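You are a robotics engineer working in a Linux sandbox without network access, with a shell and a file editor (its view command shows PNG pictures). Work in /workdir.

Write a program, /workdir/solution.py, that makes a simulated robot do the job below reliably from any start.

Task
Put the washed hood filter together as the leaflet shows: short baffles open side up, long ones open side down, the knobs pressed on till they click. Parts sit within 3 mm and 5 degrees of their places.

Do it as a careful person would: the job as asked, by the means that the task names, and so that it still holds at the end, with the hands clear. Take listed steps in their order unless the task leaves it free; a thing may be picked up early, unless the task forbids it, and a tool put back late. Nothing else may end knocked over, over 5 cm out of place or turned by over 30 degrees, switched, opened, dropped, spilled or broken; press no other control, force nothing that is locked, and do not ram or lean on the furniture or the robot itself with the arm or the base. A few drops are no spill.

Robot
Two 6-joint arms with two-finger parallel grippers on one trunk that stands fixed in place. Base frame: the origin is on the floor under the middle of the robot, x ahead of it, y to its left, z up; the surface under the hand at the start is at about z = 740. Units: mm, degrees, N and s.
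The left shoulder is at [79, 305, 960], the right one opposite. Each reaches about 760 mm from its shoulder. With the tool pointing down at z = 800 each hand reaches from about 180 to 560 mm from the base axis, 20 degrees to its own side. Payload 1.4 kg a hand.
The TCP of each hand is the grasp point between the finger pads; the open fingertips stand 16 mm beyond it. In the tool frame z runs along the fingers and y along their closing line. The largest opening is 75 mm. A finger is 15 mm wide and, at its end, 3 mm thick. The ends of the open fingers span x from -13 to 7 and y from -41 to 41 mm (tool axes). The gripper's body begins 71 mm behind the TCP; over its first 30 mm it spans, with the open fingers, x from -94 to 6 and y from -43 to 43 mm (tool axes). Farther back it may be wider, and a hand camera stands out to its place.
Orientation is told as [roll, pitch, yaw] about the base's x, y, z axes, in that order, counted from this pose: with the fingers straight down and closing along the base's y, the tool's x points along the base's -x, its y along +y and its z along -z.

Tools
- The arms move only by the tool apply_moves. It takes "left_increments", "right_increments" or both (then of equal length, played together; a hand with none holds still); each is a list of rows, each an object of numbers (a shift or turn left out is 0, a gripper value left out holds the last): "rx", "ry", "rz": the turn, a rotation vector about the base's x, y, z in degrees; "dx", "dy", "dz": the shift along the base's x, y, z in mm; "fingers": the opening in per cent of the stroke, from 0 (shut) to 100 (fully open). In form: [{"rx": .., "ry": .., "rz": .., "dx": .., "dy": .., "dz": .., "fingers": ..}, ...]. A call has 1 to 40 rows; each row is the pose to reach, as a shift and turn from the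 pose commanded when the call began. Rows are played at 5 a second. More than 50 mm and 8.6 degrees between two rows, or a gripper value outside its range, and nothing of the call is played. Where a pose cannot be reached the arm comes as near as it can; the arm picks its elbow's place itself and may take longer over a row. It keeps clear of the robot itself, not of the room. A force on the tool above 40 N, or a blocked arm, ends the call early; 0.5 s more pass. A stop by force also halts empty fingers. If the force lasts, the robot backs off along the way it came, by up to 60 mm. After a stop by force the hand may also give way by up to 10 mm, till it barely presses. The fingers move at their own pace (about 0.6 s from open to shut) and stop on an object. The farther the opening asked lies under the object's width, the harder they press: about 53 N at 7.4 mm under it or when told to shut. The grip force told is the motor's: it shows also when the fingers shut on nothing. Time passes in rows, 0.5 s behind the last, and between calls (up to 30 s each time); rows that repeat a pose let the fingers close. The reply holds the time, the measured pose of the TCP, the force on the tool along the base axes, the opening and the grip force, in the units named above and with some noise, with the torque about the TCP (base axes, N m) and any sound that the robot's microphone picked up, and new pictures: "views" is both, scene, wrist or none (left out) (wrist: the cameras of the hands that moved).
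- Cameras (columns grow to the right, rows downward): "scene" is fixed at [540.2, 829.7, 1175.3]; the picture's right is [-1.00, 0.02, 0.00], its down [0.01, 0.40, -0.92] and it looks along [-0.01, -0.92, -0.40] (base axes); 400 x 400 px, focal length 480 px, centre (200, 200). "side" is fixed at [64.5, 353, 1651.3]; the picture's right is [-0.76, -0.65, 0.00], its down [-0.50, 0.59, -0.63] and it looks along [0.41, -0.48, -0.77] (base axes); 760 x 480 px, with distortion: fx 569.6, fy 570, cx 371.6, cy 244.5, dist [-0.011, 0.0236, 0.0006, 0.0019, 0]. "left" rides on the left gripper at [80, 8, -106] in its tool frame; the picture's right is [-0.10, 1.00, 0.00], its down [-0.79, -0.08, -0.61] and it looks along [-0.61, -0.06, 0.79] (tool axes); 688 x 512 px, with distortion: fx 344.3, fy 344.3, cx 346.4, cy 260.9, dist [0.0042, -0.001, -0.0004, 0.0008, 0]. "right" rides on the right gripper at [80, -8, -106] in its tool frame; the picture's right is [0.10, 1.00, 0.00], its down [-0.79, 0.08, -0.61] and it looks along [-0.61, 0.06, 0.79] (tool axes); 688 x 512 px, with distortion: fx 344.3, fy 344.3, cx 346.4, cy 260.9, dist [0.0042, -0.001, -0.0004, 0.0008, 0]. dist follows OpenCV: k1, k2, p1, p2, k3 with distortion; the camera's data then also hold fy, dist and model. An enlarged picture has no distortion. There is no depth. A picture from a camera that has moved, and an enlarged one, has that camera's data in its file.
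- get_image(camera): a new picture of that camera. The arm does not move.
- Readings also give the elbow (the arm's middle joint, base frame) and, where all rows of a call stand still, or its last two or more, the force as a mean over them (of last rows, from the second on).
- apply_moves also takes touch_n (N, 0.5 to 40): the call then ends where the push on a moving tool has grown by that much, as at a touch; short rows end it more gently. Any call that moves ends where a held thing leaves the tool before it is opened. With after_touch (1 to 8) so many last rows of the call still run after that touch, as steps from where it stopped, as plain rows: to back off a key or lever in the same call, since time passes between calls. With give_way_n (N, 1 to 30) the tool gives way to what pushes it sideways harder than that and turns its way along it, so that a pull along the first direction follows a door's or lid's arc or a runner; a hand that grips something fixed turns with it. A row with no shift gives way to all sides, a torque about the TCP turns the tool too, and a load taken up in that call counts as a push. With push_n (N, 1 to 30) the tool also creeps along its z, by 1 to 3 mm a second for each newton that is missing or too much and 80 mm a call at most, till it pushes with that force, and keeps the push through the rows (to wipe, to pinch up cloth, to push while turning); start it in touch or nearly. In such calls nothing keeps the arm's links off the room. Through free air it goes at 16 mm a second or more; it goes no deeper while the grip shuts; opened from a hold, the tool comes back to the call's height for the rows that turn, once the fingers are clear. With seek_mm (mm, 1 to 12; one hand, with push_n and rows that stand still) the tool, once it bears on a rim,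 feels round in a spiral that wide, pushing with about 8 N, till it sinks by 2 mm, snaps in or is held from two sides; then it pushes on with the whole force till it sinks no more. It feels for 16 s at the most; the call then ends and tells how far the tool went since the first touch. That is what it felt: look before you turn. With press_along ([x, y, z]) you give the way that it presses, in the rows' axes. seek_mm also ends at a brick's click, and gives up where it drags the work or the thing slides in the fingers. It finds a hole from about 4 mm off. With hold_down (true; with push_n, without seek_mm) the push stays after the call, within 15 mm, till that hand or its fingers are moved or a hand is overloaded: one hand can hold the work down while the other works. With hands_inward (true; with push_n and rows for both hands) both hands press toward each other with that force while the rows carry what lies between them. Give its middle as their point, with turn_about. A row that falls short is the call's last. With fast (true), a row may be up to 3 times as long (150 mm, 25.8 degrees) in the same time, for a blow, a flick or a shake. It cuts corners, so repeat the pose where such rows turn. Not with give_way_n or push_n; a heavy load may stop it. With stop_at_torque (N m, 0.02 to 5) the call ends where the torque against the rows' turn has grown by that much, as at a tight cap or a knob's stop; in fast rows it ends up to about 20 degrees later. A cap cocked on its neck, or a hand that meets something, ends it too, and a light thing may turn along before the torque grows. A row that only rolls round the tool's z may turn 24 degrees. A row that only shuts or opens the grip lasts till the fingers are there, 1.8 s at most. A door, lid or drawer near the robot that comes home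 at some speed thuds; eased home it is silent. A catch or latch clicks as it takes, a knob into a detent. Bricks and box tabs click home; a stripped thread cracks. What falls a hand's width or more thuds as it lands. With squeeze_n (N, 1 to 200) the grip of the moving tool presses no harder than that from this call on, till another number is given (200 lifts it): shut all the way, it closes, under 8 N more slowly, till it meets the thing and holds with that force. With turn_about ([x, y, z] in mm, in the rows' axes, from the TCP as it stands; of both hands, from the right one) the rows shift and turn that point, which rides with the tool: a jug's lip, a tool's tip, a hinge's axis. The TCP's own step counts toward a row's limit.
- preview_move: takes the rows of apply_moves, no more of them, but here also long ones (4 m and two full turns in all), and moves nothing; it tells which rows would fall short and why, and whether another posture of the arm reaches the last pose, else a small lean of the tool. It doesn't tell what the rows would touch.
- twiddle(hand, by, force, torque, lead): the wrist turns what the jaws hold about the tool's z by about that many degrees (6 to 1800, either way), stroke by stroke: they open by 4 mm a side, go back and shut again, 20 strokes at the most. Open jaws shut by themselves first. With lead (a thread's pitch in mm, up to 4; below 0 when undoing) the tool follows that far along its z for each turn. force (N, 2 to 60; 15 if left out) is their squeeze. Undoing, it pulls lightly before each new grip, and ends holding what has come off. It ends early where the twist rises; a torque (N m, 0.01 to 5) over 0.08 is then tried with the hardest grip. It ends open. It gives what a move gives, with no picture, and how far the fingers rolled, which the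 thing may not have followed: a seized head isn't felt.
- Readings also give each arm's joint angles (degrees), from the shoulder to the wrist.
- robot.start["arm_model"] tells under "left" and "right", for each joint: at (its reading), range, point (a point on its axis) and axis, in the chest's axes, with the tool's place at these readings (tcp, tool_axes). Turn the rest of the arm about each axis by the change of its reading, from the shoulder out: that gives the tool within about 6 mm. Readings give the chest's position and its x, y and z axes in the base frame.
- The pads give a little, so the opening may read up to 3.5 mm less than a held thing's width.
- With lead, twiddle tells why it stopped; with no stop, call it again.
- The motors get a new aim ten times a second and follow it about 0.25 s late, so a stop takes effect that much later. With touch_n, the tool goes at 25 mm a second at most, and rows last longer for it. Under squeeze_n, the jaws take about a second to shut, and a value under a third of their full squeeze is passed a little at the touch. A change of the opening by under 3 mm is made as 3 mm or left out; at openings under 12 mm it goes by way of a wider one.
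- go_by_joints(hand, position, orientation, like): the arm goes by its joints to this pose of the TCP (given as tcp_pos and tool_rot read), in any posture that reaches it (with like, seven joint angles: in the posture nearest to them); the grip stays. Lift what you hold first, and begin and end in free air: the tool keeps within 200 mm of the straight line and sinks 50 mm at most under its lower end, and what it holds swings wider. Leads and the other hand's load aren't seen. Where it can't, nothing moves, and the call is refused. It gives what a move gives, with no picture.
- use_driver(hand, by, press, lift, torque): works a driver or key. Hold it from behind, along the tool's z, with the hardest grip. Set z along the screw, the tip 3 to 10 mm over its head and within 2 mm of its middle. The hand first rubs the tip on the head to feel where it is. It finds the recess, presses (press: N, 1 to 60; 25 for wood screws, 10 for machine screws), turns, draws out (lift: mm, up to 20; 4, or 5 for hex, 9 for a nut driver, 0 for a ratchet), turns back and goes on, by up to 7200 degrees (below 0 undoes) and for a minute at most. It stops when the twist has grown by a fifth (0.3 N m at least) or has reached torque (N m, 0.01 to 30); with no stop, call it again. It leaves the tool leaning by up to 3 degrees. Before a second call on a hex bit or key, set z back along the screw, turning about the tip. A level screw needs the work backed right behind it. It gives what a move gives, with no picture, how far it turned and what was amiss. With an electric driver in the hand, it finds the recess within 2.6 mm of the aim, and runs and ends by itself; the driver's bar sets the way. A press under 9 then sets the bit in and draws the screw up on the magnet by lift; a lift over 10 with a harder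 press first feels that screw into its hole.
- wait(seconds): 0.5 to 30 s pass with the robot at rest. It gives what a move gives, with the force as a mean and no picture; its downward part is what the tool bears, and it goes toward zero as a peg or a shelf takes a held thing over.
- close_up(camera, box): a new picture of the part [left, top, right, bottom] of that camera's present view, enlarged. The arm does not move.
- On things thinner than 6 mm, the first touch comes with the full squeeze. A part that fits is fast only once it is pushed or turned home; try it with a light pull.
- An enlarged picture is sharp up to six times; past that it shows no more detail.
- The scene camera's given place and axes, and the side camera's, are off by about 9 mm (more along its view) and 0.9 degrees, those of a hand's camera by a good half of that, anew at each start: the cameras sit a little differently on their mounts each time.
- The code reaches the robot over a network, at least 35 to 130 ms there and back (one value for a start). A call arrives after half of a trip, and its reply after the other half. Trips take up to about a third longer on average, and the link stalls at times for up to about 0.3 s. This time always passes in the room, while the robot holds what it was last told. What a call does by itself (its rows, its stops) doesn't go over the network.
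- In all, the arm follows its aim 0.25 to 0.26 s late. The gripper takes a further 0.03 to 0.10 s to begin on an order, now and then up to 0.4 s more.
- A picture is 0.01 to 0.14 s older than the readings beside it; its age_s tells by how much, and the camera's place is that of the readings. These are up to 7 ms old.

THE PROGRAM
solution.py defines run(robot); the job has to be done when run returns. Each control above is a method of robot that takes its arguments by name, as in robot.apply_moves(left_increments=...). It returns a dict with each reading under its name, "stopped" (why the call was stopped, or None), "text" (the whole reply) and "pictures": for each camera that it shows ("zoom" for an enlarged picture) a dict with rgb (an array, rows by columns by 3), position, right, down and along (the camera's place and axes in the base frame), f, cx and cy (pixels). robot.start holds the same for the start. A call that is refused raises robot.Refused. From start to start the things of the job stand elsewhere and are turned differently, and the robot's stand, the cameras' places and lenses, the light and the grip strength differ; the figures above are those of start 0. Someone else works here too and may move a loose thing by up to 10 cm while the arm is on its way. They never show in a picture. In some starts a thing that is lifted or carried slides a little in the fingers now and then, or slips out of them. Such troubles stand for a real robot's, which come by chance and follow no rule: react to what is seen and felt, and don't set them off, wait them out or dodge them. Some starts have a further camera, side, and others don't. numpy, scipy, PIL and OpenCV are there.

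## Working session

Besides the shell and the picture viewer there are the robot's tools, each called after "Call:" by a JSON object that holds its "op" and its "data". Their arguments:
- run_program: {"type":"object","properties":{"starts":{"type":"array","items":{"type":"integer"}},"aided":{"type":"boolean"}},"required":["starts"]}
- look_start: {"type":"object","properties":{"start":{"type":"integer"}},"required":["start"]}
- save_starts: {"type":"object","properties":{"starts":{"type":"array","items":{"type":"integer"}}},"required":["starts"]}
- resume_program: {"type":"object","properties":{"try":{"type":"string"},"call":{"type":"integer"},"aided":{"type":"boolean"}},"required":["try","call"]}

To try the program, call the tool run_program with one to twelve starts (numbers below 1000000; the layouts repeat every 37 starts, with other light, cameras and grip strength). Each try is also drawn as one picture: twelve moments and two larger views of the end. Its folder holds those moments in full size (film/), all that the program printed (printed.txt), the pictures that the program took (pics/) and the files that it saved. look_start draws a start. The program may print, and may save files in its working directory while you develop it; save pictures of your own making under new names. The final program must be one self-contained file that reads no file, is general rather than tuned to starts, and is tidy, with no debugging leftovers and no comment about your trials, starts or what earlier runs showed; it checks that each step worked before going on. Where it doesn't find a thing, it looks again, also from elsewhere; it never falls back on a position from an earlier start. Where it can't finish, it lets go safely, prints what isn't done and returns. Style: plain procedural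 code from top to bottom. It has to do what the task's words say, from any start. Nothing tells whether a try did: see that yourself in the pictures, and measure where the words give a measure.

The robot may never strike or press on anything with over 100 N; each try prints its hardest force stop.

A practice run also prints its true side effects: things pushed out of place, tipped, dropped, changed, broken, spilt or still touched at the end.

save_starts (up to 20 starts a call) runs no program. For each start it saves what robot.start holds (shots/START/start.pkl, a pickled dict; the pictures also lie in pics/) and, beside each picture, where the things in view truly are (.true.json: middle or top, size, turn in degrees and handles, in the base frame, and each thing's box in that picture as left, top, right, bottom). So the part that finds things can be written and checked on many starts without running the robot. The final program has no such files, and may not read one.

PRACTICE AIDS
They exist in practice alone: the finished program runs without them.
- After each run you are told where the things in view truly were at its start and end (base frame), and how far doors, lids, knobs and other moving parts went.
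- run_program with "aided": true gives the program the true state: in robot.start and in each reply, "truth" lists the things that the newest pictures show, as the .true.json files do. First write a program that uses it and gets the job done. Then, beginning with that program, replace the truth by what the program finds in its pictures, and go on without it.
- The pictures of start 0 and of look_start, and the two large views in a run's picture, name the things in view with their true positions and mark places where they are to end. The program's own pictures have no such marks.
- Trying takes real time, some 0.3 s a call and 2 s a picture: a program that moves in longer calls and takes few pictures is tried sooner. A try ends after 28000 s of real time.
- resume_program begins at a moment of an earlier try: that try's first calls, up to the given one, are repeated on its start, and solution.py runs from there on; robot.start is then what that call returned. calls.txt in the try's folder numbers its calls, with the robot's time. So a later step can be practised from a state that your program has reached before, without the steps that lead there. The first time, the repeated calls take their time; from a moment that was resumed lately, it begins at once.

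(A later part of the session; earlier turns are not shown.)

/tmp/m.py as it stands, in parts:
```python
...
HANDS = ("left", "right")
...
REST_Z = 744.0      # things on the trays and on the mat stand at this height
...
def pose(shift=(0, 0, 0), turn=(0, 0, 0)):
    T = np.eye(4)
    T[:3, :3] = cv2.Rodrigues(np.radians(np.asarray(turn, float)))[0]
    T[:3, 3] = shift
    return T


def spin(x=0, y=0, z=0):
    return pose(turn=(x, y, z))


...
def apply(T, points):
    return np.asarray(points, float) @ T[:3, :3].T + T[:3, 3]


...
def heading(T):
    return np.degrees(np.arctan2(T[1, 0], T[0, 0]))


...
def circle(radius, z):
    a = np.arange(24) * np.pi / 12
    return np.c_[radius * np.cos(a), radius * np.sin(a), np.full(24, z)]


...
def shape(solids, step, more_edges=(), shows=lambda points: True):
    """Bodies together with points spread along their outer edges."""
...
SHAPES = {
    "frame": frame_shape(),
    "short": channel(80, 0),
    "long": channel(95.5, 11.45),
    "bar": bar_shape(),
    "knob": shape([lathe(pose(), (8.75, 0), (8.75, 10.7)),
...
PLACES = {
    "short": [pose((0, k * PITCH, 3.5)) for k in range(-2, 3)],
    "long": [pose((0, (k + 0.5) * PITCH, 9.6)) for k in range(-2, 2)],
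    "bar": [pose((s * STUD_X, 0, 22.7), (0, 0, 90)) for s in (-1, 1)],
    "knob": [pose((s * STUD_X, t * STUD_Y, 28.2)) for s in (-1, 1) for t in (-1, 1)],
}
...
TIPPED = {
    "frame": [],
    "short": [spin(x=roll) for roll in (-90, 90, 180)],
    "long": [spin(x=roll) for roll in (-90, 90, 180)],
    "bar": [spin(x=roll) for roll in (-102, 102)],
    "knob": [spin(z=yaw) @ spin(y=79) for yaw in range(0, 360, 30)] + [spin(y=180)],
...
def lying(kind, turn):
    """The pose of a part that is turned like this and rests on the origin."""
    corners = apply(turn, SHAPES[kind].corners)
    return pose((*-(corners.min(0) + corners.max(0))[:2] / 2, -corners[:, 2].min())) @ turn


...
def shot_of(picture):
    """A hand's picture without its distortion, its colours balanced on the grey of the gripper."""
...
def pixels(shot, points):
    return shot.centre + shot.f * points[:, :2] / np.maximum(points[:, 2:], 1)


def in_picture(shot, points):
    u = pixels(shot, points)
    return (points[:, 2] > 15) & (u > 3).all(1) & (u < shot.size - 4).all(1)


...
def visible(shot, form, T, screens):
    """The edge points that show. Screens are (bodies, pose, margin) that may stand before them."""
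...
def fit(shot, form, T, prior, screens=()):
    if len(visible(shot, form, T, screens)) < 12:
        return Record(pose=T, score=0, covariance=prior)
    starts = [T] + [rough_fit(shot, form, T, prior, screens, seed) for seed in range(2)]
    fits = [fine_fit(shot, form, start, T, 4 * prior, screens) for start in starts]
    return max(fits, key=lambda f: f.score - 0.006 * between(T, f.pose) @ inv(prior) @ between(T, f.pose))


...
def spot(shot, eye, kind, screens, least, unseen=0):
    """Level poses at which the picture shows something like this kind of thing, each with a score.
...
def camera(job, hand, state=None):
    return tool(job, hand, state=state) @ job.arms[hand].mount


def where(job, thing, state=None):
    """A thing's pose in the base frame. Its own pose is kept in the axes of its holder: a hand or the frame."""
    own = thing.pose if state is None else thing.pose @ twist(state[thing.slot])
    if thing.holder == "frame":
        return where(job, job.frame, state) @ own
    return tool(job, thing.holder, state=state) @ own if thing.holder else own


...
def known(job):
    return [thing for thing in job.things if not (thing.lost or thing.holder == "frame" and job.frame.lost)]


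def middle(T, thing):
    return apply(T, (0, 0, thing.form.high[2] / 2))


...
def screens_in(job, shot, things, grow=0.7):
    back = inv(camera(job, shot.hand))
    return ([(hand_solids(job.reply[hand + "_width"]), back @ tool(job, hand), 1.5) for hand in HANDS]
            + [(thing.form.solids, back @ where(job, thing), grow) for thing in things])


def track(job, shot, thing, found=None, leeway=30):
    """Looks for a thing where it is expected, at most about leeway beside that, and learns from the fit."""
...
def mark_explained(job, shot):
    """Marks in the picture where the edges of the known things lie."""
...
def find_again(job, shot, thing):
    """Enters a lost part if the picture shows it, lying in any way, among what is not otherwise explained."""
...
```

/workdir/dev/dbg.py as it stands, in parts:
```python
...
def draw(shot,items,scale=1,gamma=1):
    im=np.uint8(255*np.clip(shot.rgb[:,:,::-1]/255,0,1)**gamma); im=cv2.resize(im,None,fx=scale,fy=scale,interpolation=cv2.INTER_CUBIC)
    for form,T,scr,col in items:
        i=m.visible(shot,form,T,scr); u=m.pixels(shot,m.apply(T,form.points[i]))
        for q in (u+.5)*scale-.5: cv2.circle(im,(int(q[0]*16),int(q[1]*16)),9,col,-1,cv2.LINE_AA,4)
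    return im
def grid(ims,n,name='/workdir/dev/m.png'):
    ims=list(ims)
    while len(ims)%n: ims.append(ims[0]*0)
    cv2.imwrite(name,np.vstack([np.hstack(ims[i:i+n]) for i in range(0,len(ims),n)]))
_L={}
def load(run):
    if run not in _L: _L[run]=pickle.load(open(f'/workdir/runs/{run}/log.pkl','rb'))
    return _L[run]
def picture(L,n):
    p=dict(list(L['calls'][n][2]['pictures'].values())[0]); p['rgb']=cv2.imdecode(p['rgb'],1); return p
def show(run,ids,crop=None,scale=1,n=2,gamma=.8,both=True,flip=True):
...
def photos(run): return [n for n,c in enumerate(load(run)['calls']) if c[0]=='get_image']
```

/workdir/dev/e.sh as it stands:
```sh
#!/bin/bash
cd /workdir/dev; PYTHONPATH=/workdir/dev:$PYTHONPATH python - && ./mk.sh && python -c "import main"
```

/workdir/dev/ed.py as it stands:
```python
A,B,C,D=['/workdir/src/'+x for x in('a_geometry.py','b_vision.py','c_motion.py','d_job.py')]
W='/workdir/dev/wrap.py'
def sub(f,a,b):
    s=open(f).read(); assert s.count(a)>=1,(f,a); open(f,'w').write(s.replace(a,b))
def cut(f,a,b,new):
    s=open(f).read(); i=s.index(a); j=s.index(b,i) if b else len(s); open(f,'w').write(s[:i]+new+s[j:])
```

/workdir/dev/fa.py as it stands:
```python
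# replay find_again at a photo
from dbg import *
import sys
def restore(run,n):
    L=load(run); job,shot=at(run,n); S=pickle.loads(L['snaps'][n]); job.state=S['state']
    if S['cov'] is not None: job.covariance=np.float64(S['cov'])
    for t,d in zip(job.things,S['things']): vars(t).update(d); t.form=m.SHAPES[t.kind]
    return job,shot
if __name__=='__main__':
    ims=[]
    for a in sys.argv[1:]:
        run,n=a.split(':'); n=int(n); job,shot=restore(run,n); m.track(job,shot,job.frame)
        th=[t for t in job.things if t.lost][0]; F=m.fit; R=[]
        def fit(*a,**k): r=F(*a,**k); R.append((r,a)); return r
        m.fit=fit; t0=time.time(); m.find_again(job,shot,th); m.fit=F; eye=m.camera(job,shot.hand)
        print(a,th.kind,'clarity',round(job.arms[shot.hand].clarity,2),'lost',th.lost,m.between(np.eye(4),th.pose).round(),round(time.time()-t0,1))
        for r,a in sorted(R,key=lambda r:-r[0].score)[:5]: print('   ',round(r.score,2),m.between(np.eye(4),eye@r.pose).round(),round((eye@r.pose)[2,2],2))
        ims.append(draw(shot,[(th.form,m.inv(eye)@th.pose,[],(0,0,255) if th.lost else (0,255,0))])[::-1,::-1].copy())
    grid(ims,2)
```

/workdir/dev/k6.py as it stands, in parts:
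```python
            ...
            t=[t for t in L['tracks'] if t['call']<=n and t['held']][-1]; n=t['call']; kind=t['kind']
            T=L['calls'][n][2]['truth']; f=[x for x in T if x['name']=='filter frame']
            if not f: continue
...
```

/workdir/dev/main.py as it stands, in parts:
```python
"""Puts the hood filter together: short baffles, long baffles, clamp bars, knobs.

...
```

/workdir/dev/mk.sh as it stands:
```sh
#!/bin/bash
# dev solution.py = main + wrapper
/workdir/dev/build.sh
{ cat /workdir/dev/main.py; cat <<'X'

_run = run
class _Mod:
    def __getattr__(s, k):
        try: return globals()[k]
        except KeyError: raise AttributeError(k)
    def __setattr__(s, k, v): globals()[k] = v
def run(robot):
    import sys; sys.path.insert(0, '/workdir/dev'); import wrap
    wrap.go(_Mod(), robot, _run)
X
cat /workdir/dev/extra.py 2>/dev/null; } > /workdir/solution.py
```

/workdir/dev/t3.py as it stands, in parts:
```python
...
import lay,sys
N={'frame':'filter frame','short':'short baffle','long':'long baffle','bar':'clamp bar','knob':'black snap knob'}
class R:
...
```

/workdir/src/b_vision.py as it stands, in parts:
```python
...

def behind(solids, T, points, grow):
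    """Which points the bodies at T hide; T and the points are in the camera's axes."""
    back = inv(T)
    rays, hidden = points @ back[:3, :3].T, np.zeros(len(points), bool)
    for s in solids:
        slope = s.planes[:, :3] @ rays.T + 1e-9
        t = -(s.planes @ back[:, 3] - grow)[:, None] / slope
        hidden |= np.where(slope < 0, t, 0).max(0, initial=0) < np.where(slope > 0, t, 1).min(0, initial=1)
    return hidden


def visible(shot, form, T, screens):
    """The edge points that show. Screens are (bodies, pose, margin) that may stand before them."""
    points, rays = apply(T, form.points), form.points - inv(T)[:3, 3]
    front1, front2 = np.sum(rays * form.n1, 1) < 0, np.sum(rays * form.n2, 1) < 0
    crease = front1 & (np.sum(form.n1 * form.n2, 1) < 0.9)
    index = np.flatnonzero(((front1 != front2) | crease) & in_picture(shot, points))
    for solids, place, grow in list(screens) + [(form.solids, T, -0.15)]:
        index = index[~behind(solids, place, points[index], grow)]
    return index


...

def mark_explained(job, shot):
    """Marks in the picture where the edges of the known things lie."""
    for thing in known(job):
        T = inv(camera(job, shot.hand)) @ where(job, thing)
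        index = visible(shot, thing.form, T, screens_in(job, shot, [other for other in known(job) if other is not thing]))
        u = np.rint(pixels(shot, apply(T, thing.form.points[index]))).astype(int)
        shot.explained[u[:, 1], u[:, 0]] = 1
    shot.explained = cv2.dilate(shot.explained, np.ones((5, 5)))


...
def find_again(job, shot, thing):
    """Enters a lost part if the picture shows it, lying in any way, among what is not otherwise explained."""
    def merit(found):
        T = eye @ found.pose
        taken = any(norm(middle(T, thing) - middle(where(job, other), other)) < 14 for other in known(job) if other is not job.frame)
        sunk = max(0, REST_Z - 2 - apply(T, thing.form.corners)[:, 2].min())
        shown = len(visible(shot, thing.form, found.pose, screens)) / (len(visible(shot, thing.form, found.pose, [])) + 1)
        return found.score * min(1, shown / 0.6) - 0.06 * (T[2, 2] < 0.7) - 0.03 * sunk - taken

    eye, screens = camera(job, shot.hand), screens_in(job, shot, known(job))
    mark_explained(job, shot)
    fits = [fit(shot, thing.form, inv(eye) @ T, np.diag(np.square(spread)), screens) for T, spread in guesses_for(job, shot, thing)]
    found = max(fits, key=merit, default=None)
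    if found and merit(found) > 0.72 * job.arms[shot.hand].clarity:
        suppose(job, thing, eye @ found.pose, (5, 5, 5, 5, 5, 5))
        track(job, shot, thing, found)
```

```bash
cd /workdir/dev; cat > ds.py <<'X'
# build the data set of search pictures: ds.py RUNPREFIX..
from dbg import *
from fa import restore
import glob,re,os,sys,copy,dbg
N={'frame':'filter frame','short':'short baffle','long':'long baffle','bar':'clamp bar','knob':'black snap knob'}
os.makedirs('cases',exist_ok=True)
for f in sorted(sum([glob.glob(f'../runs/{p}*/trace.txt') for p in sys.argv[1:]],[])):
    run=f.split('/')[2]; T=open(f).read().splitlines()
    if not any('SEARCH' in l and 'frame' not in l for l in T): continue
    L=load(run); a=None; prev='moved'
    for l in T+['9999 FOUND']:
        if 'STOP' in l and ('left' in l): prev='drop'
        if ' SEARCH' in l[:14]: a=(int(l[:4]),l.split()[2])
        if 'FOUND' in l and a:
            b=int(l[:4])
            for n in [n for n in photos(run) if a[0]<n<=b][:4] if not a[1].startswith('frame') else []:
                job,shot=restore(run,n); i=int(re.sub(r'\D','',a[1])); th=job.things[i]
                if th.pose is None: continue
                for t in job.things:
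                    for k,v in dict(match=np.inf,fast=False).items(): vars(t).setdefault(k,v)
                others=[m.middle(m.where(job,t),t) for t in m.known(job) if t.kind==th.kind]
                tr=[t for t in L['calls'][n][2].get('truth',[]) if t['name']==N[th.kind] and all(m.norm(o-t['centre'])>9 for o in others)]
                tr=min(tr,key=lambda t:m.norm(th.pose[:3,3]-t['centre']),default=None)
                j=copy.copy(job); j.things=[m.Record(**{k:v for k,v in vars(t).items() if k!='form'}) for t in job.things]; j.frame=j.things[0]; j.reply={k:v for k,v in job.reply.items() if k!='pictures'}
                pickle.dump(dict(job=j,pic=L['calls'][n][2]['pictures'],hand=shot.hand,i=i,truth=tr,why=prev),open(f'cases/{run}_{n}.pkl','wb'))
                print(run,n,prev,a[1],tr and (tr['centre'],tr['yaw'],tr['tilt']))
            a=None; prev='moved'
    dbg._L.clear()
X
python ds.py 011 013 015 016 017 | awk '$3=="drop" || $0!~/ 0\)$/' | cut -c1-90
```

```text
011_start0 39 drop short2 ([377.0, 272.0, 750.0], 3.0, 0)
011_start5 446 drop knob12 ([407.0, -305.0, 754.0], -107.0, 0)
011_start9 57 drop short4 ([584.0, 271.0, 758.0], -44.0, 6)
013_start0 547 moved bar11 ([465.0, -40.0, 794.0], -87.0, 3)
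013_start0 670 moved bar11 ([492.0, -25.0, 773.0], -88.0, 103)
013_start0 674 moved bar11 ([492.0, -25.0, 773.0], -88.0, 103)
013_start14 169 moved short2 ([592.0, 464.0, 761.0], 13.0, 90)
013_start5 55 drop short4 ([598.0, -60.0, 763.0], -77.0, 17)
013_start5 167 moved short2 ([632.0, 354.0, 761.0], 1.0, 90)
013_start7 732 moved knob13 ([728.0, 162.0, 751.0], -98.0, 88)
013_start8 157 drop short4 ([538.0, 354.0, 750.0], -10.0, 0)
013_start9 190 drop short2 ([590.0, 400.0, 750.0], -4.0, 0)
015_start5 70 drop short5 ([551.0, 249.0, 761.0], -29.0, 5)
016_start10 36 drop short1 ([499.0, 265.0, 759.0], -45.0, 7)
016_start10 38 drop short1 ([499.0, 265.0, 759.0], -45.0, 7)
016_start10 45 moved short1 ([499.0, 265.0, 759.0], -45.0, 7)
017_start10 38 drop short1 ([496.0, 258.0, 769.0], -31.0, 4)
017_start10 40 drop short1 ([496.0, 258.0, 769.0], -31.0, 4)
017_start12 38 drop short1 ([554.0, 36.0, 769.0], -85.0, 2)
017_start12 65 drop short2 ([547.0, 230.0, 768.0], -53.0, 2)
017_start12 305 drop bar11 ([460.0, 108.0, 800.0], -91.0, 0)
017_start12 337 drop knob15 ([638.0, 240.0, 785.0], -51.0, 0)
017_start12 366 drop knob14 ([509.0, -19.0, 772.0], -49.0, 77)
017_start12 369 drop knob14 ([509.0, -19.0, 772.0], -49.0, 77)
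017_start12 374 moved knob14 ([509.0, -19.0, 772.0], -49.0, 77)
017_start12 377 moved knob14 ([509.0, -19.0, 772.0], -49.0, 77)
017_start12 380 moved knob14 ([509.0, -19.0, 772.0], -49.0, 77)
017_start12 383 moved knob14 ([509.0, -19.0, 772.0], -49.0, 77)
017_start14 195 drop long6 ([570.0, -83.0, 757.0], -76.0, 38)
017_start14 200 moved long6 ([570.0, -83.0, 757.0], -76.0, 38)
017_start14 204 moved long6 ([570.0, -83.0, 757.0], -76.0, 38)
017_start14 208 moved long6 ([570.0, -83.0, 757.0], -76.0, 38)
017_start14 328 moved long6 ([592.0, -74.0, 759.0], -75.0, 44)
017_start14 333 moved long6 ([592.0, -74.0, 759.0], -75.0, 44)
017_start19 221 drop long8 ([566.0, -36.0, 772.0], 91.0, 0)
017_start19 288 drop bar10 ([445.0, -33.0, 760.0], -90.0, 18)
017_start19 361 drop bar11 ([410.0, 9.0, 762.0], -89.0, 0)
017_start19 405 drop knob15 ([405.0, -55.0, 754.0], -50.0, 0)
017_start19 446 drop knob13 ([530.0, -1.0, 773.0], -102.0, 54)
017_start19 449 drop knob13 ([530.0, -1.0, 773.0], -102.0, 54)
017_start2 109 drop short4 ([554.0, 211.0, 768.0], -58.0, 18)
017_start2 232 drop long7 ([560.0, -92.0, 766.0], -53.0, 17)
017_start2 283 drop long8 ([576.0, -276.0, 750.0], -4.0, 0)
017_start3 55 drop short4 ([561.0, -2.0, 754.0], -90.0, 0)
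017_start3 223 drop long8 ([580.0, -285.0, 756.0], -21.0, 3)
017_start3 264 drop long9 ([569.0, -227.0, 758.0], -68.0, 6)
017_start3 373 drop knob15 ([551.0, 72.0, 777.0], -40.0, 0)
017_start3 406 drop knob12 ([417.0, -289.0, 754.0], -104.0, 0)
017_start4 171 drop long6 ([525.0, 35.0, 765.0], 87.0, 22)
017_start4 201 drop long8 ([538.0, -224.0, 767.0], 37.0, 2)
017_start6 54 drop short2 ([539.0, 214.0, 760.0], -57.0, 15)
017_start6 98 drop short4 ([528.0, 96.0, 754.0], -87.0, 0)
017_start6 153 drop long7 ([433.0, -306.0, 750.0], -1.0, 0)
017_start6 182 drop long8 ([517.0, -200.0, 760.0], -28.0, 6)
017_start6 216 drop long9 ([565.0, -162.0, 755.0], 103.0, 168)
017_start6 233 moved long9 ([571.0, -308.0, 750.0], 178.0, 180)
017_start6 249 moved long9 ([517.0, -331.0, 750.0], -8.0, 180)
017_start6 265 moved long9 ([575.0, -312.0, 750.0], 179.0, 180)
017_start6 281 moved long9 ([540.0, -325.0, 750.0], -9.0, 180)
017_start6 297 moved long9 ([572.0, -309.0, 750.0], 179.0, 180)
017_start6 314 moved long9 ([513.0, -331.0, 750.0], -10.0, 180)
017_start6 331 moved long9 ([572.0, -313.0, 750.0], 179.0, 180)
017_start6 345 moved long9 ([572.0, -314.0, 750.0], -2.0, 180)
```

```bash
cd /workdir/dev; cat > ev.py <<'X'
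# evaluate find_again on the cases: ev.py [pattern..]
import os; os.environ['OMP_NUM_THREADS']='1'; os.environ['OPENBLAS_NUM_THREADS']='1'
from dbg import *
import glob,sys
cv2.setNumThreads(1)
def case(f):
    c=pickle.load(open(f,'rb')); job=c['job']
    for t in job.things: t.form=m.SHAPES[t.kind]
    p=dict(list(c['pic'].values())[0]); p['rgb']=cv2.imdecode(p['rgb'],1); shot=m.shot_of(p); shot.hand=c['hand']
    if not job.frame.lost: m.track(job,shot,job.frame)
    return job,shot,job.things[c['i']],c['truth']
def err(T,th,tr):
    if tr is None: return 'notruth',False
    d=m.middle(T,th)-tr['centre']; tilt=np.degrees(np.arccos(np.clip(T[2,2],-1,1)))
    y=tr['yaw']+(0 if th.kind=='bar' else 90); dy=0 if th.kind=='knob' or tr['tilt']>30 and tr['tilt']<150 else (m.heading(T)-y+90)%180-90
    return f"d={d.round()} yaw {dy:.0f} tilt {tilt:.0f}/{tr['tilt']}", m.norm(d)<20 and abs(dy)<8 and abs(tilt-tr['tilt'])<25
def one(f):
    job,shot,th,tr=case(f); t0=time.time(); m.find_again(job,shot,th); eye=m.camera(job,shot.hand)
    e,ok=err(th.pose,th,tr); st='miss' if th.lost else 'ok' if ok else 'WRONG'
    im=draw(shot,[] if th.lost else [(th.form,m.inv(eye)@th.pose,[],(0,255,0) if ok else (0,0,255))],1,.9)
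    if tr: cv2.circle(im,tuple(int(v) for v in m.pixels(shot,m.apply(m.inv(eye),[tr['centre']]))[0]),5,(255,0,255),1)
    im=im[::-1,::-1].copy(); n=os.path.basename(f)[:-4]; cv2.putText(im,n+' '+st,(5,18),0,.6,(0,255,255),2)
    return n,th.kind,st,e if not th.lost else '',round(time.time()-t0),getattr(shot,'note',''),im
if __name__=='__main__':
    import multiprocessing as mp
    fs=sorted(sum([glob.glob(f'cases/{p}.pkl') for p in sys.argv[1:] or ['*']],[]))
    with mp.Pool(2) as P: R=P.map(one,fs,1)
    for r in R:
        if r[2]!='ok' or len(R)<13: print(*r[:6])
    print({s:sum(r[2]==s for r in R) for s in('ok','miss','WRONG')},'mean s',np.mean([r[4] for r in R]))
    pickle.dump(R,open('ev.pkl','wb'))
    bad=[r[6] for r in R if r[2]!='ok' or len(R)<7]
    if bad: grid([b[130:] if len(bad)>6 else b for b in bad[:12]],3 if len(bad)>4 else 2)
X
rm cases/017_start6_{265,281,297,314,331,345}.pkl; ls cases | wc -l; time python ev.py
```

```text
131
011_start14_98 short WRONG d=[-22.  11.   1.] yaw 1 tilt 1/0 7 
011_start4_112 short WRONG d=[-18.  11.   1.] yaw 1 tilt 3/0 3 
013_start0_670 bar miss  6 
013_start0_674 bar miss  6 
013_start14_126 short WRONG d=[-22.  11.   0.] yaw 1 tilt 2/0 5 
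013_start14_169 short WRONG d=[-21.  12.   1.] yaw 0 tilt 92/90 4 
013_start7_609 knob WRONG d=[ 46.   7. -31.] yaw 0 tilt 62/0 4 
013_start7_732 knob miss  5 
015_start14_135 short WRONG d=[-20.  10.   1.] yaw 1 tilt 2/0 5 
015_start14_166 short WRONG d=[  70. -296.    4.] yaw 82 tilt 8/0 4 
015_start9_502 knob miss  4 
015_start9_507 knob miss  5 
016_start10_36 short miss  5 
016_start10_38 short WRONG d=[23. 14. -6.] yaw -2 tilt 3/7 5 
017_start10_38 short miss  5 
017_start10_40 short WRONG d=[ 12.  -3. -12.] yaw -0 tilt 175/4 5 
017_start12_366 knob miss  5 
017_start12_369 knob miss  5 
017_start12_374 knob miss  5 
017_start12_377 knob miss  4 
017_start12_380 knob miss  4 
017_start12_383 knob miss  5 
017_start14_129 short WRONG d=[-21.  12.   1.] yaw 1 tilt 1/0 4 
017_start14_164 short WRONG d=[-21.  11.   2.] yaw 1 tilt 1/0 3 
017_start14_195 long WRONG d=[  4. 261.   4.] yaw 0 tilt 6/38 6 
017_start14_200 long WRONG d=[  4. 113.  20.] yaw 0 tilt 11/38 6 
017_start14_204 long WRONG d=[-52. 250.  35.] yaw 0 tilt 8/38 6 
017_start14_208 long WRONG d=[-16.  23.   2.] yaw 0 tilt 17/38 6 
017_start14_328 long WRONG d=[-16. 202.   3.] yaw 0 tilt 10/44 6 
017_start14_333 long WRONG d=[ 90. 186.  16.] yaw 0 tilt 59/44 6 
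017_start19_446 knob miss  5 
017_start3_55 short WRONG d=[24.  1.  0.] yaw -0 tilt 8/0 5 
017_start4_139 short WRONG d=[-19.  11.  -1.] yaw 1 tilt 2/0 2 
017_start4_201 long WRONG d=[-28. 169.  11.] yaw 54 tilt 29/2 5 
{'ok': 97, 'miss': 14, 'WRONG': 20} mean s 4.633587786259542
real	5m21.258s
user	10m27.387s
sys	0m5.905s
```

```bash
cd /workdir/dev; python - <<'X'
s=open('ds.py').read()
s=s.replace("pickle.dump(dict(job=j,","ft=[t for c in L['calls'][:n+1] for t in c[2].get('truth',[]) if t['name']==N['frame']][-1:]\n                if tr and ft:\n                    F=job.frame.pose; a0=(m.heading(F)-ft[0]['yaw']-90+90)%180-90; R=m.spin(z=a0); c=m.apply(R,np.subtract(tr['centre'],ft[0]['centre']))+F[:3,3]+(0,0,19); tr=dict(tr,centre=c.round(),yaw=round(tr['yaw']+a0))\n                pickle.dump(dict(job=j,")
open('ds.py','w').write(s)
X
python ds.py 011 013 015 016 017 >/dev/null; rm cases/017_start6_{265,281,297,314,331,345}.pkl; python - <<'X'
import sys; sys.path.insert(0,'/workdir/dev')
from dbg import *
R={r[0]:r[6] for r in pickle.load(open('ev.pkl','rb'))}
grid([R[k][100:] for k in '013_start0_670 015_start14_166 016_start10_36 016_start10_38 017_start12_366 017_start12_369 017_start14_195 017_start19_446 013_start7_732'.split()],3)
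X
```

```text
(no output)
```

View /workdir/dev/m.png

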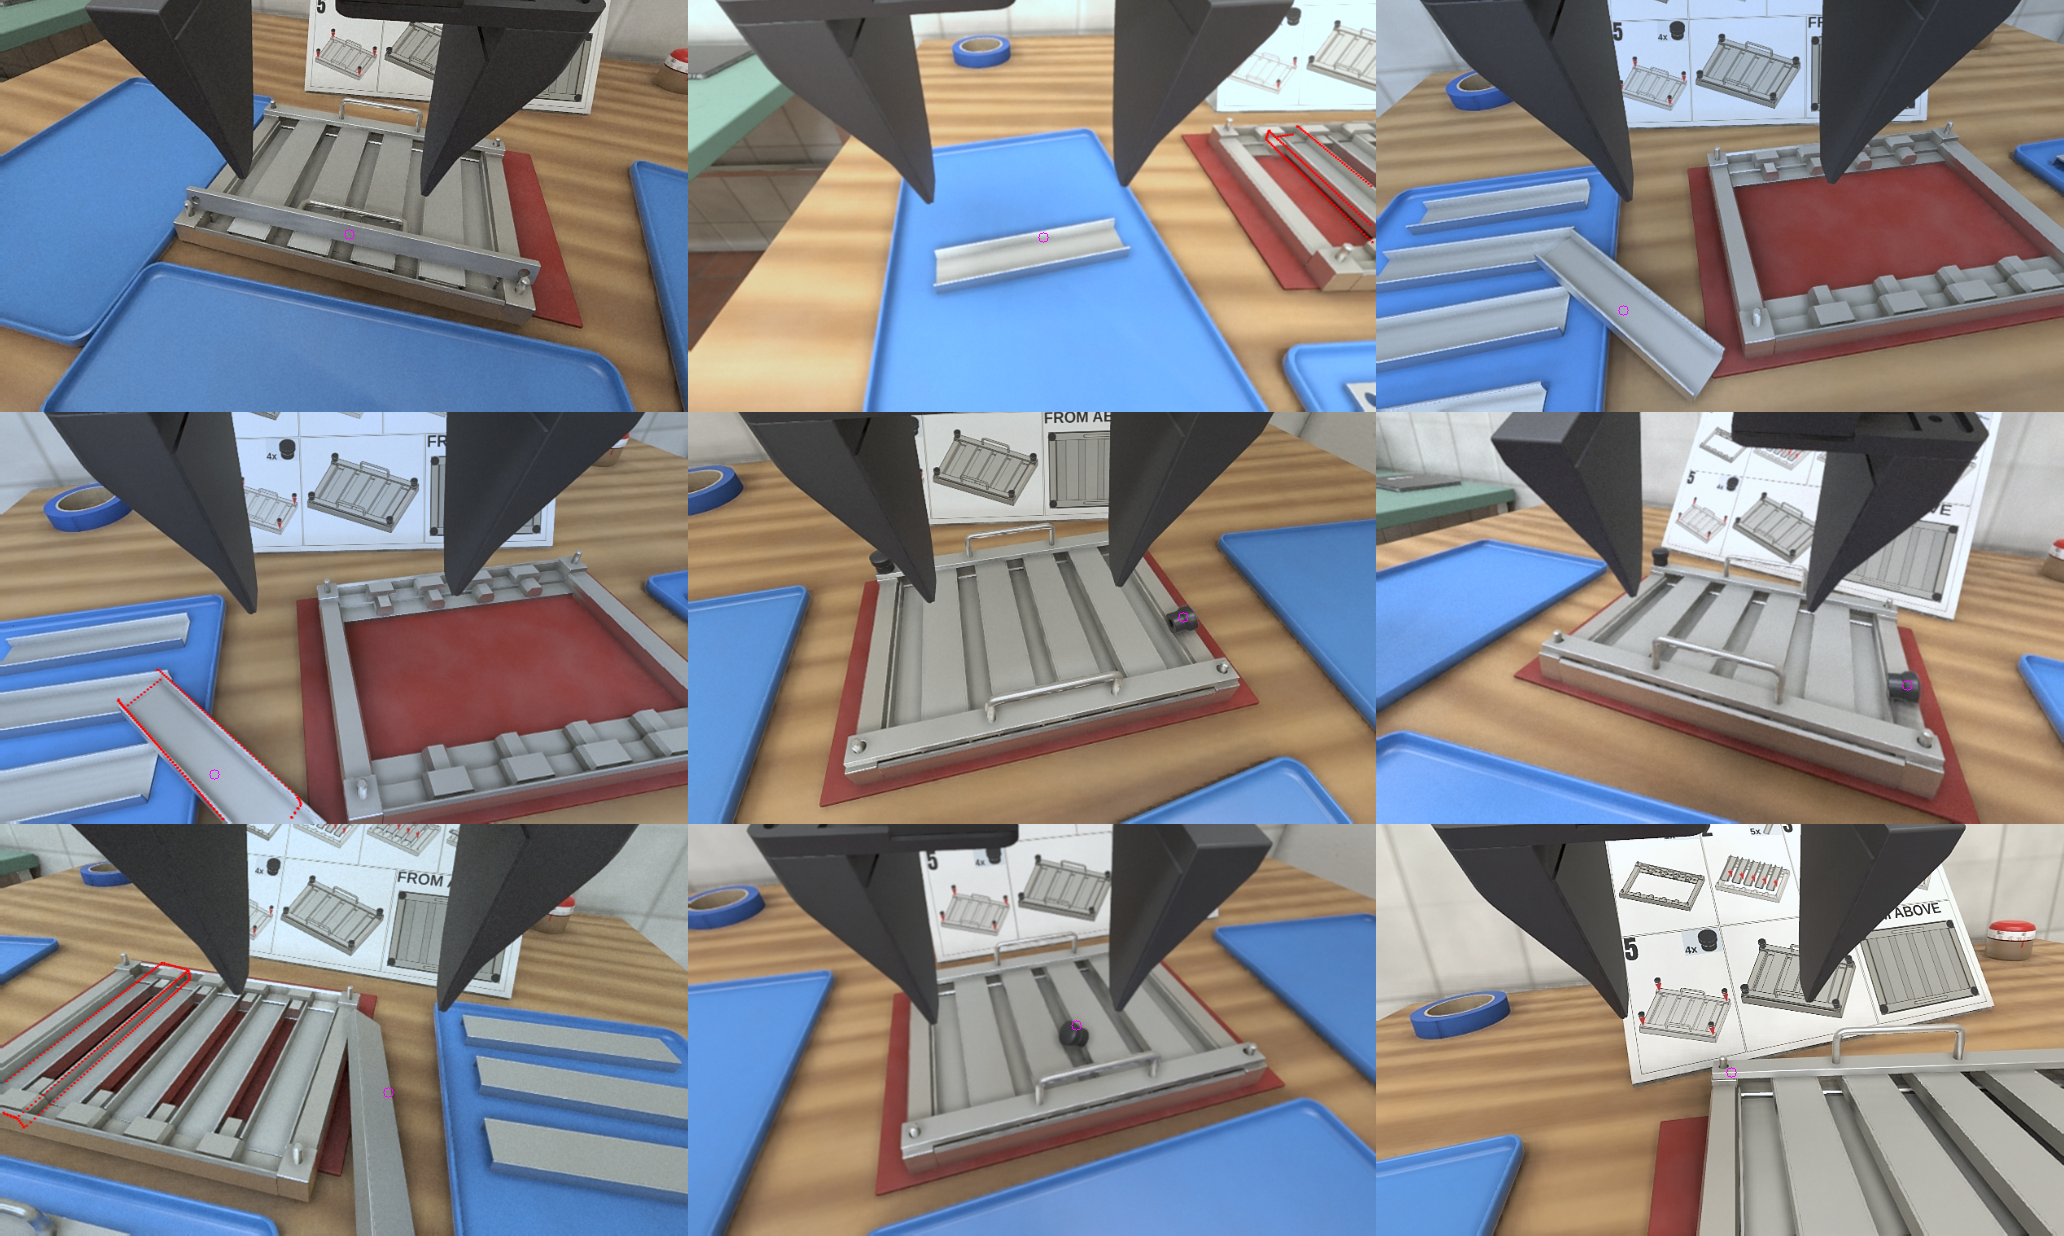

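```bash
cd /workdir; cp -r src dev/src_017; dev/e.sh <<'X'
from ed import *
cut(B,'def behind(','def visible(','''def entry(solids, T, points, grow=0):
    """At what share of the way from the camera to each point a body at T is met; all in the camera's axes."""
    back = inv(T)
    rays, first = points @ back[:3, :3].T, np.full(len(points), np.inf)
    for s in solids:
        slope = s.planes[:, :3] @ rays.T + 1e-9
        t = -(s.planes @ back[:, 3] - grow)[:, None] / slope
        into = np.where(slope < 0, t, 0).max(0, initial=0)
        first = np.where(into < np.minimum(first, np.where(slope > 0, t, np.inf).min(0, initial=np.inf)), into, first)
    return first


def behind(solids, T, points, grow):
    return entry(solids, T, points, grow) < 1


''')
cut(B,'def mark_explained(',None,'''def swollen(mask, size):
    return cv2.dilate(np.uint8(mask), np.ones((size, size))) > 0


def edge_marks(shot, form, T, screens):
    """The pixels on and beside a shape's visible edges."""
    index, marks = visible(shot, form, T, screens), np.zeros(shot.grey.shape, np.uint8)
    ends = [pixels(shot, apply(T, form.points[index] + reach * form.along[index])) for reach in (-1.5, 1.5)]
    cv2.polylines(marks, list(np.int32(np.rint(np.stack(ends, 1)))), False, 1)
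    return swollen(marks, 5)


def take_stock(job, shot, kind):
    """Notes for each pixel what the known things explain, and whether it has the colour of this kind of part."""
    shot.eye, shot.screens = camera(job, shot.hand), screens_in(job, shot, known(job))
    for i, thing in enumerate(known(job), len(HANDS)):
        shot.explained += edge_marks(shot, thing.form, shot.screens[i][1], shot.screens[:i] + shot.screens[i + 1:])
    shot.explained = np.minimum(shot.explained, 1)
    u = np.stack(np.meshgrid(*map(np.arange, shot.size)), -1)
    shot.rays = np.dstack([(u - shot.centre) / shot.f, np.ones(u.shape[:2])])
    depths = [entry(solids, T, shot.rays.reshape(-1, 3)).reshape(u.shape[:2]) for solids, T, _ in shot.screens]
    shot.depth, hands = np.min(depths, 0), np.isfinite(np.min(depths[:len(HANDS)], 0))
    light = shot.tone.max(2)
    dark = light < np.median(light[~hands]) - 0.55
    shot.hue = (dark if kind == "knob" else (shot.grey > 0.5) & ~dark) & ~hands
    alike = [d for d, thing in zip(depths[len(HANDS):], known(job)) if (thing.kind == "knob") == (kind == "knob")]
    shot.stray = shot.hue & ~swollen(np.any(np.isfinite(alike + depths[:len(HANDS)]), 0), 7)
    shot.lines = cv2.Canny(np.uint8(np.clip(110 * (shot.tone - 3.3), 0, 255)), 14, 28, L2gradient=True) > 0


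def at_height(shot, u, height):
    """The points at this height over the table that show at these pixels."""
    rays = np.c_[(u - shot.centre) / shot.f, np.ones(len(u))] @ shot.eye[:3, :3].T
    return shot.eye[:3, 3] + rays * (REST_Z + height - shot.eye[2, 3]) / np.minimum(rays[:, 2:], -0.01)


def knob_guesses(shot):
    """Poses of a knob at the thickest dark patches that nothing explains."""
    room, guesses = cv2.distanceTransform(np.uint8(cv2.medianBlur(np.uint8(shot.stray), 5)), cv2.DIST_L2, 3), []
    rise = np.maximum(-shot.rays @ shot.up, 0)
    room *= (shot.eye[2, 3] - REST_Z) / shot.f / np.maximum(rise, 0.1) * (rise > 0.3)
    for _ in range(4):
        _, radius, _, u = cv2.minMaxLoc(room)
        if radius < 5:
            break
        cv2.circle(room, u, 25, 0, -1)
        for height in (10, 35) if np.isfinite(shot.depth[u[::-1]]) else (10,):
            T = pose(at_height(shot, np.array([u]), height)[0] - (0, 0, 10))
            guesses += [(T @ lying("knob", turn), (4, 4, 4, 12, 12, 0.1)) for turn in [pose()] + TIPPED["knob"]]
    return guesses


def strip_guesses(shot, kind):
    """Poses of a baffle or bar along the longest straight edges of metal that nothing explains."""
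    lines, edges = cv2.createLineSegmentDetector().detect(np.uint8(np.clip(shot.rgb.min(2), 0, 255)))[0], []
    for ends in () if lines is None else lines.reshape(-1, 2, 2):
        (a, b), across = at_height(shot, ends, 20), (ends[1] - ends[0])[::-1] * (1, -1) / norm(ends[1] - ends[0])
        on, *beside = (tuple(np.clip(np.linspace(*ends, 30) + k * across, 0, shot.size - 1).astype(int).T[::-1]) for k in (0, -4, 4))
        length = norm(b - a) * (1 - shot.explained[on].mean()) * max(shot.hue[side].mean() for side in beside)
        if length > 25 and max(a[0], b[0]) < 780 and max(norm(p - shot.eye[:3, 3]) for p in (a, b)) < 550:
            edges.append((length, a, b))
    half, width, _ = SHAPES[kind].high
    guesses = []
    for _, a, b in sorted(edges, key=lambda edge: -edge[0])[:6]:
        T, spare = pose((a + b) / 2 - (0, 0, 13), (0, 0, np.degrees(np.arctan2(*(b - a)[1::-1])))), half - norm(b - a) / 2
        for along in (-spare, spare) if spare > 12 else (0,):
            for aside in (-0.8 * width, 0.8 * width):
                guesses += [(T @ pose((along, aside, 0)) @ lying(kind, turn), (8, 6, 8, 18, 5, 2)) for turn in [pose()] + TIPPED[kind]]
    return guesses


def features(job, shot, thing, found):
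    T, form = shot.eye @ found.pose, thing.form
    u = np.clip(pixels(shot, apply(found.pose, form.corners)), 0, shot.size - 1)
    box = tuple(slice(max(int(low) - 9, 0), int(high) + 10) for low, high in zip(u.min(0)[::-1], u.max(0)[::-1]))
    depth = entry(form.solids, found.pose, shot.rays[box].reshape(-1, 3)).reshape(shot.depth[box].shape)
    inside = depth < shot.depth[box]
    plain = ~swollen(~inside, 5) & ~edge_marks(shot, form, found.pose, shot.screens)[box]
    around = swollen(inside, 15) & ~swollen(inside, 5)
    index = visible(shot, form, found.pose, shot.screens)
    shown = len(index) / (len(visible(shot, form, found.pose, [])) + 1)
    u = np.int32(pixels(shot, apply(found.pose, form.points[index])))
    taken = any(norm(middle(T, thing) - middle(where(job, other), other)) < 14 for other in known(job) if other is not job.frame)
    low = apply(T, form.corners)[:, 2].min() - REST_Z
    return dict(score=found.score, shown=shown, taken=taken, low=low, up=T[2, 2], area=inside.sum() / (np.isfinite(depth).sum() + 1),
                framed=in_picture(shot, apply(found.pose, form.points)).mean(), hue=(shot.hue[box][inside].sum()) / (inside.sum() + 1),
                clutter=(shot.lines[box][plain].sum() + 2) / (plain.sum() + 20), spill=shot.stray[box][around].sum() / (around.sum() + 1),
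                stray=shot.stray[box][inside].sum() / (inside.sum() + 1), old=shot.explained[u[:, 1], u[:, 0]].sum() / (len(u) + 1))


def find_again(job, shot, thing):
    """Enters a lost part if the picture shows it, lying in any way, among what is not otherwise explained."""
    take_stock(job, shot, thing.kind)
    kind = thing.kind
    guesses = knob_guesses(shot) if kind == "knob" else strip_guesses(shot, kind)
    n = len(guesses)
    if kind != "knob":
        spots = [T for _, T in spot(shot, shot.eye, kind, screens_in(job, shot, known(job), 4), 0.6, 0.5)[:3]]
        guesses += [(T @ lying(kind, turn), (8, 5, 5, 8, 3, 3)) for T in spots for turn in [pose()] + TIPPED[kind]]
        guesses += [(T, (8, 5, 5, 8, 3, 3)) for T in [thing.pose] + [job.frame.pose @ place for place in PLACES[kind]]]
    fits = [fit(shot, thing.form, inv(shot.eye) @ T, np.diag(np.square(spread)), shot.screens) for T, spread in guesses]
    shot.fits = [(shot.eye @ f.pose, dict(features(job, shot, thing, f), line=i < n)) for i, f in enumerate(fits) if f.score > 0.15]
X
cd dev; python ds.py 011 013 015 016 017 >/dev/null; rm cases/017_start6_{265,281,297,314,331,345}.pkl; cat > ev0.py <<'X'
from ev import *
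ims=[]
for f in sys.argv[1:]:
    job,shot,th,tr=case(f'cases/{f}.pkl'); t0=time.time(); m.take_stock(job,shot,th.kind); t1=time.time()-t0
    im=draw(shot,[],1,.9)//2; im[shot.hue]+=np.uint8([50,0,0]); im[shot.stray]+=np.uint8([0,80,0]); im[shot.lines]=(0,0,255); im[shot.lines&(shot.explained>0)]=(0,255,255)
    ims.append(im[::-1,::-1][100:]); print(f,t1,len(m.knob_guesses(shot) if th.kind=='knob' else m.strip_guesses(shot,th.kind)))
grid(ims,2)
X
python ev0.py 017_start10_40 017_start4_201 017_start14_195 017_start12_366
```

```text
  File "<stdin>", line 19
    cut(B,'def mark_explained(',None,'''def swollen(mask, size):
                                     ^
SyntaxError: unterminated triple-quoted string literal (detected at line 120)
Traceback (most recent call last):
  File "/workdir/dev/ev0.py", line 4, in <module>
    job,shot,th,tr=case(f'cases/{f}.pkl'); t0=time.time(); m.take_stock(job,shot,th.kind); t1=time.time()-t0
                                                           ^^^^^^^^^^^^
AttributeError: module 'main' has no attribute 'take_stock'
```

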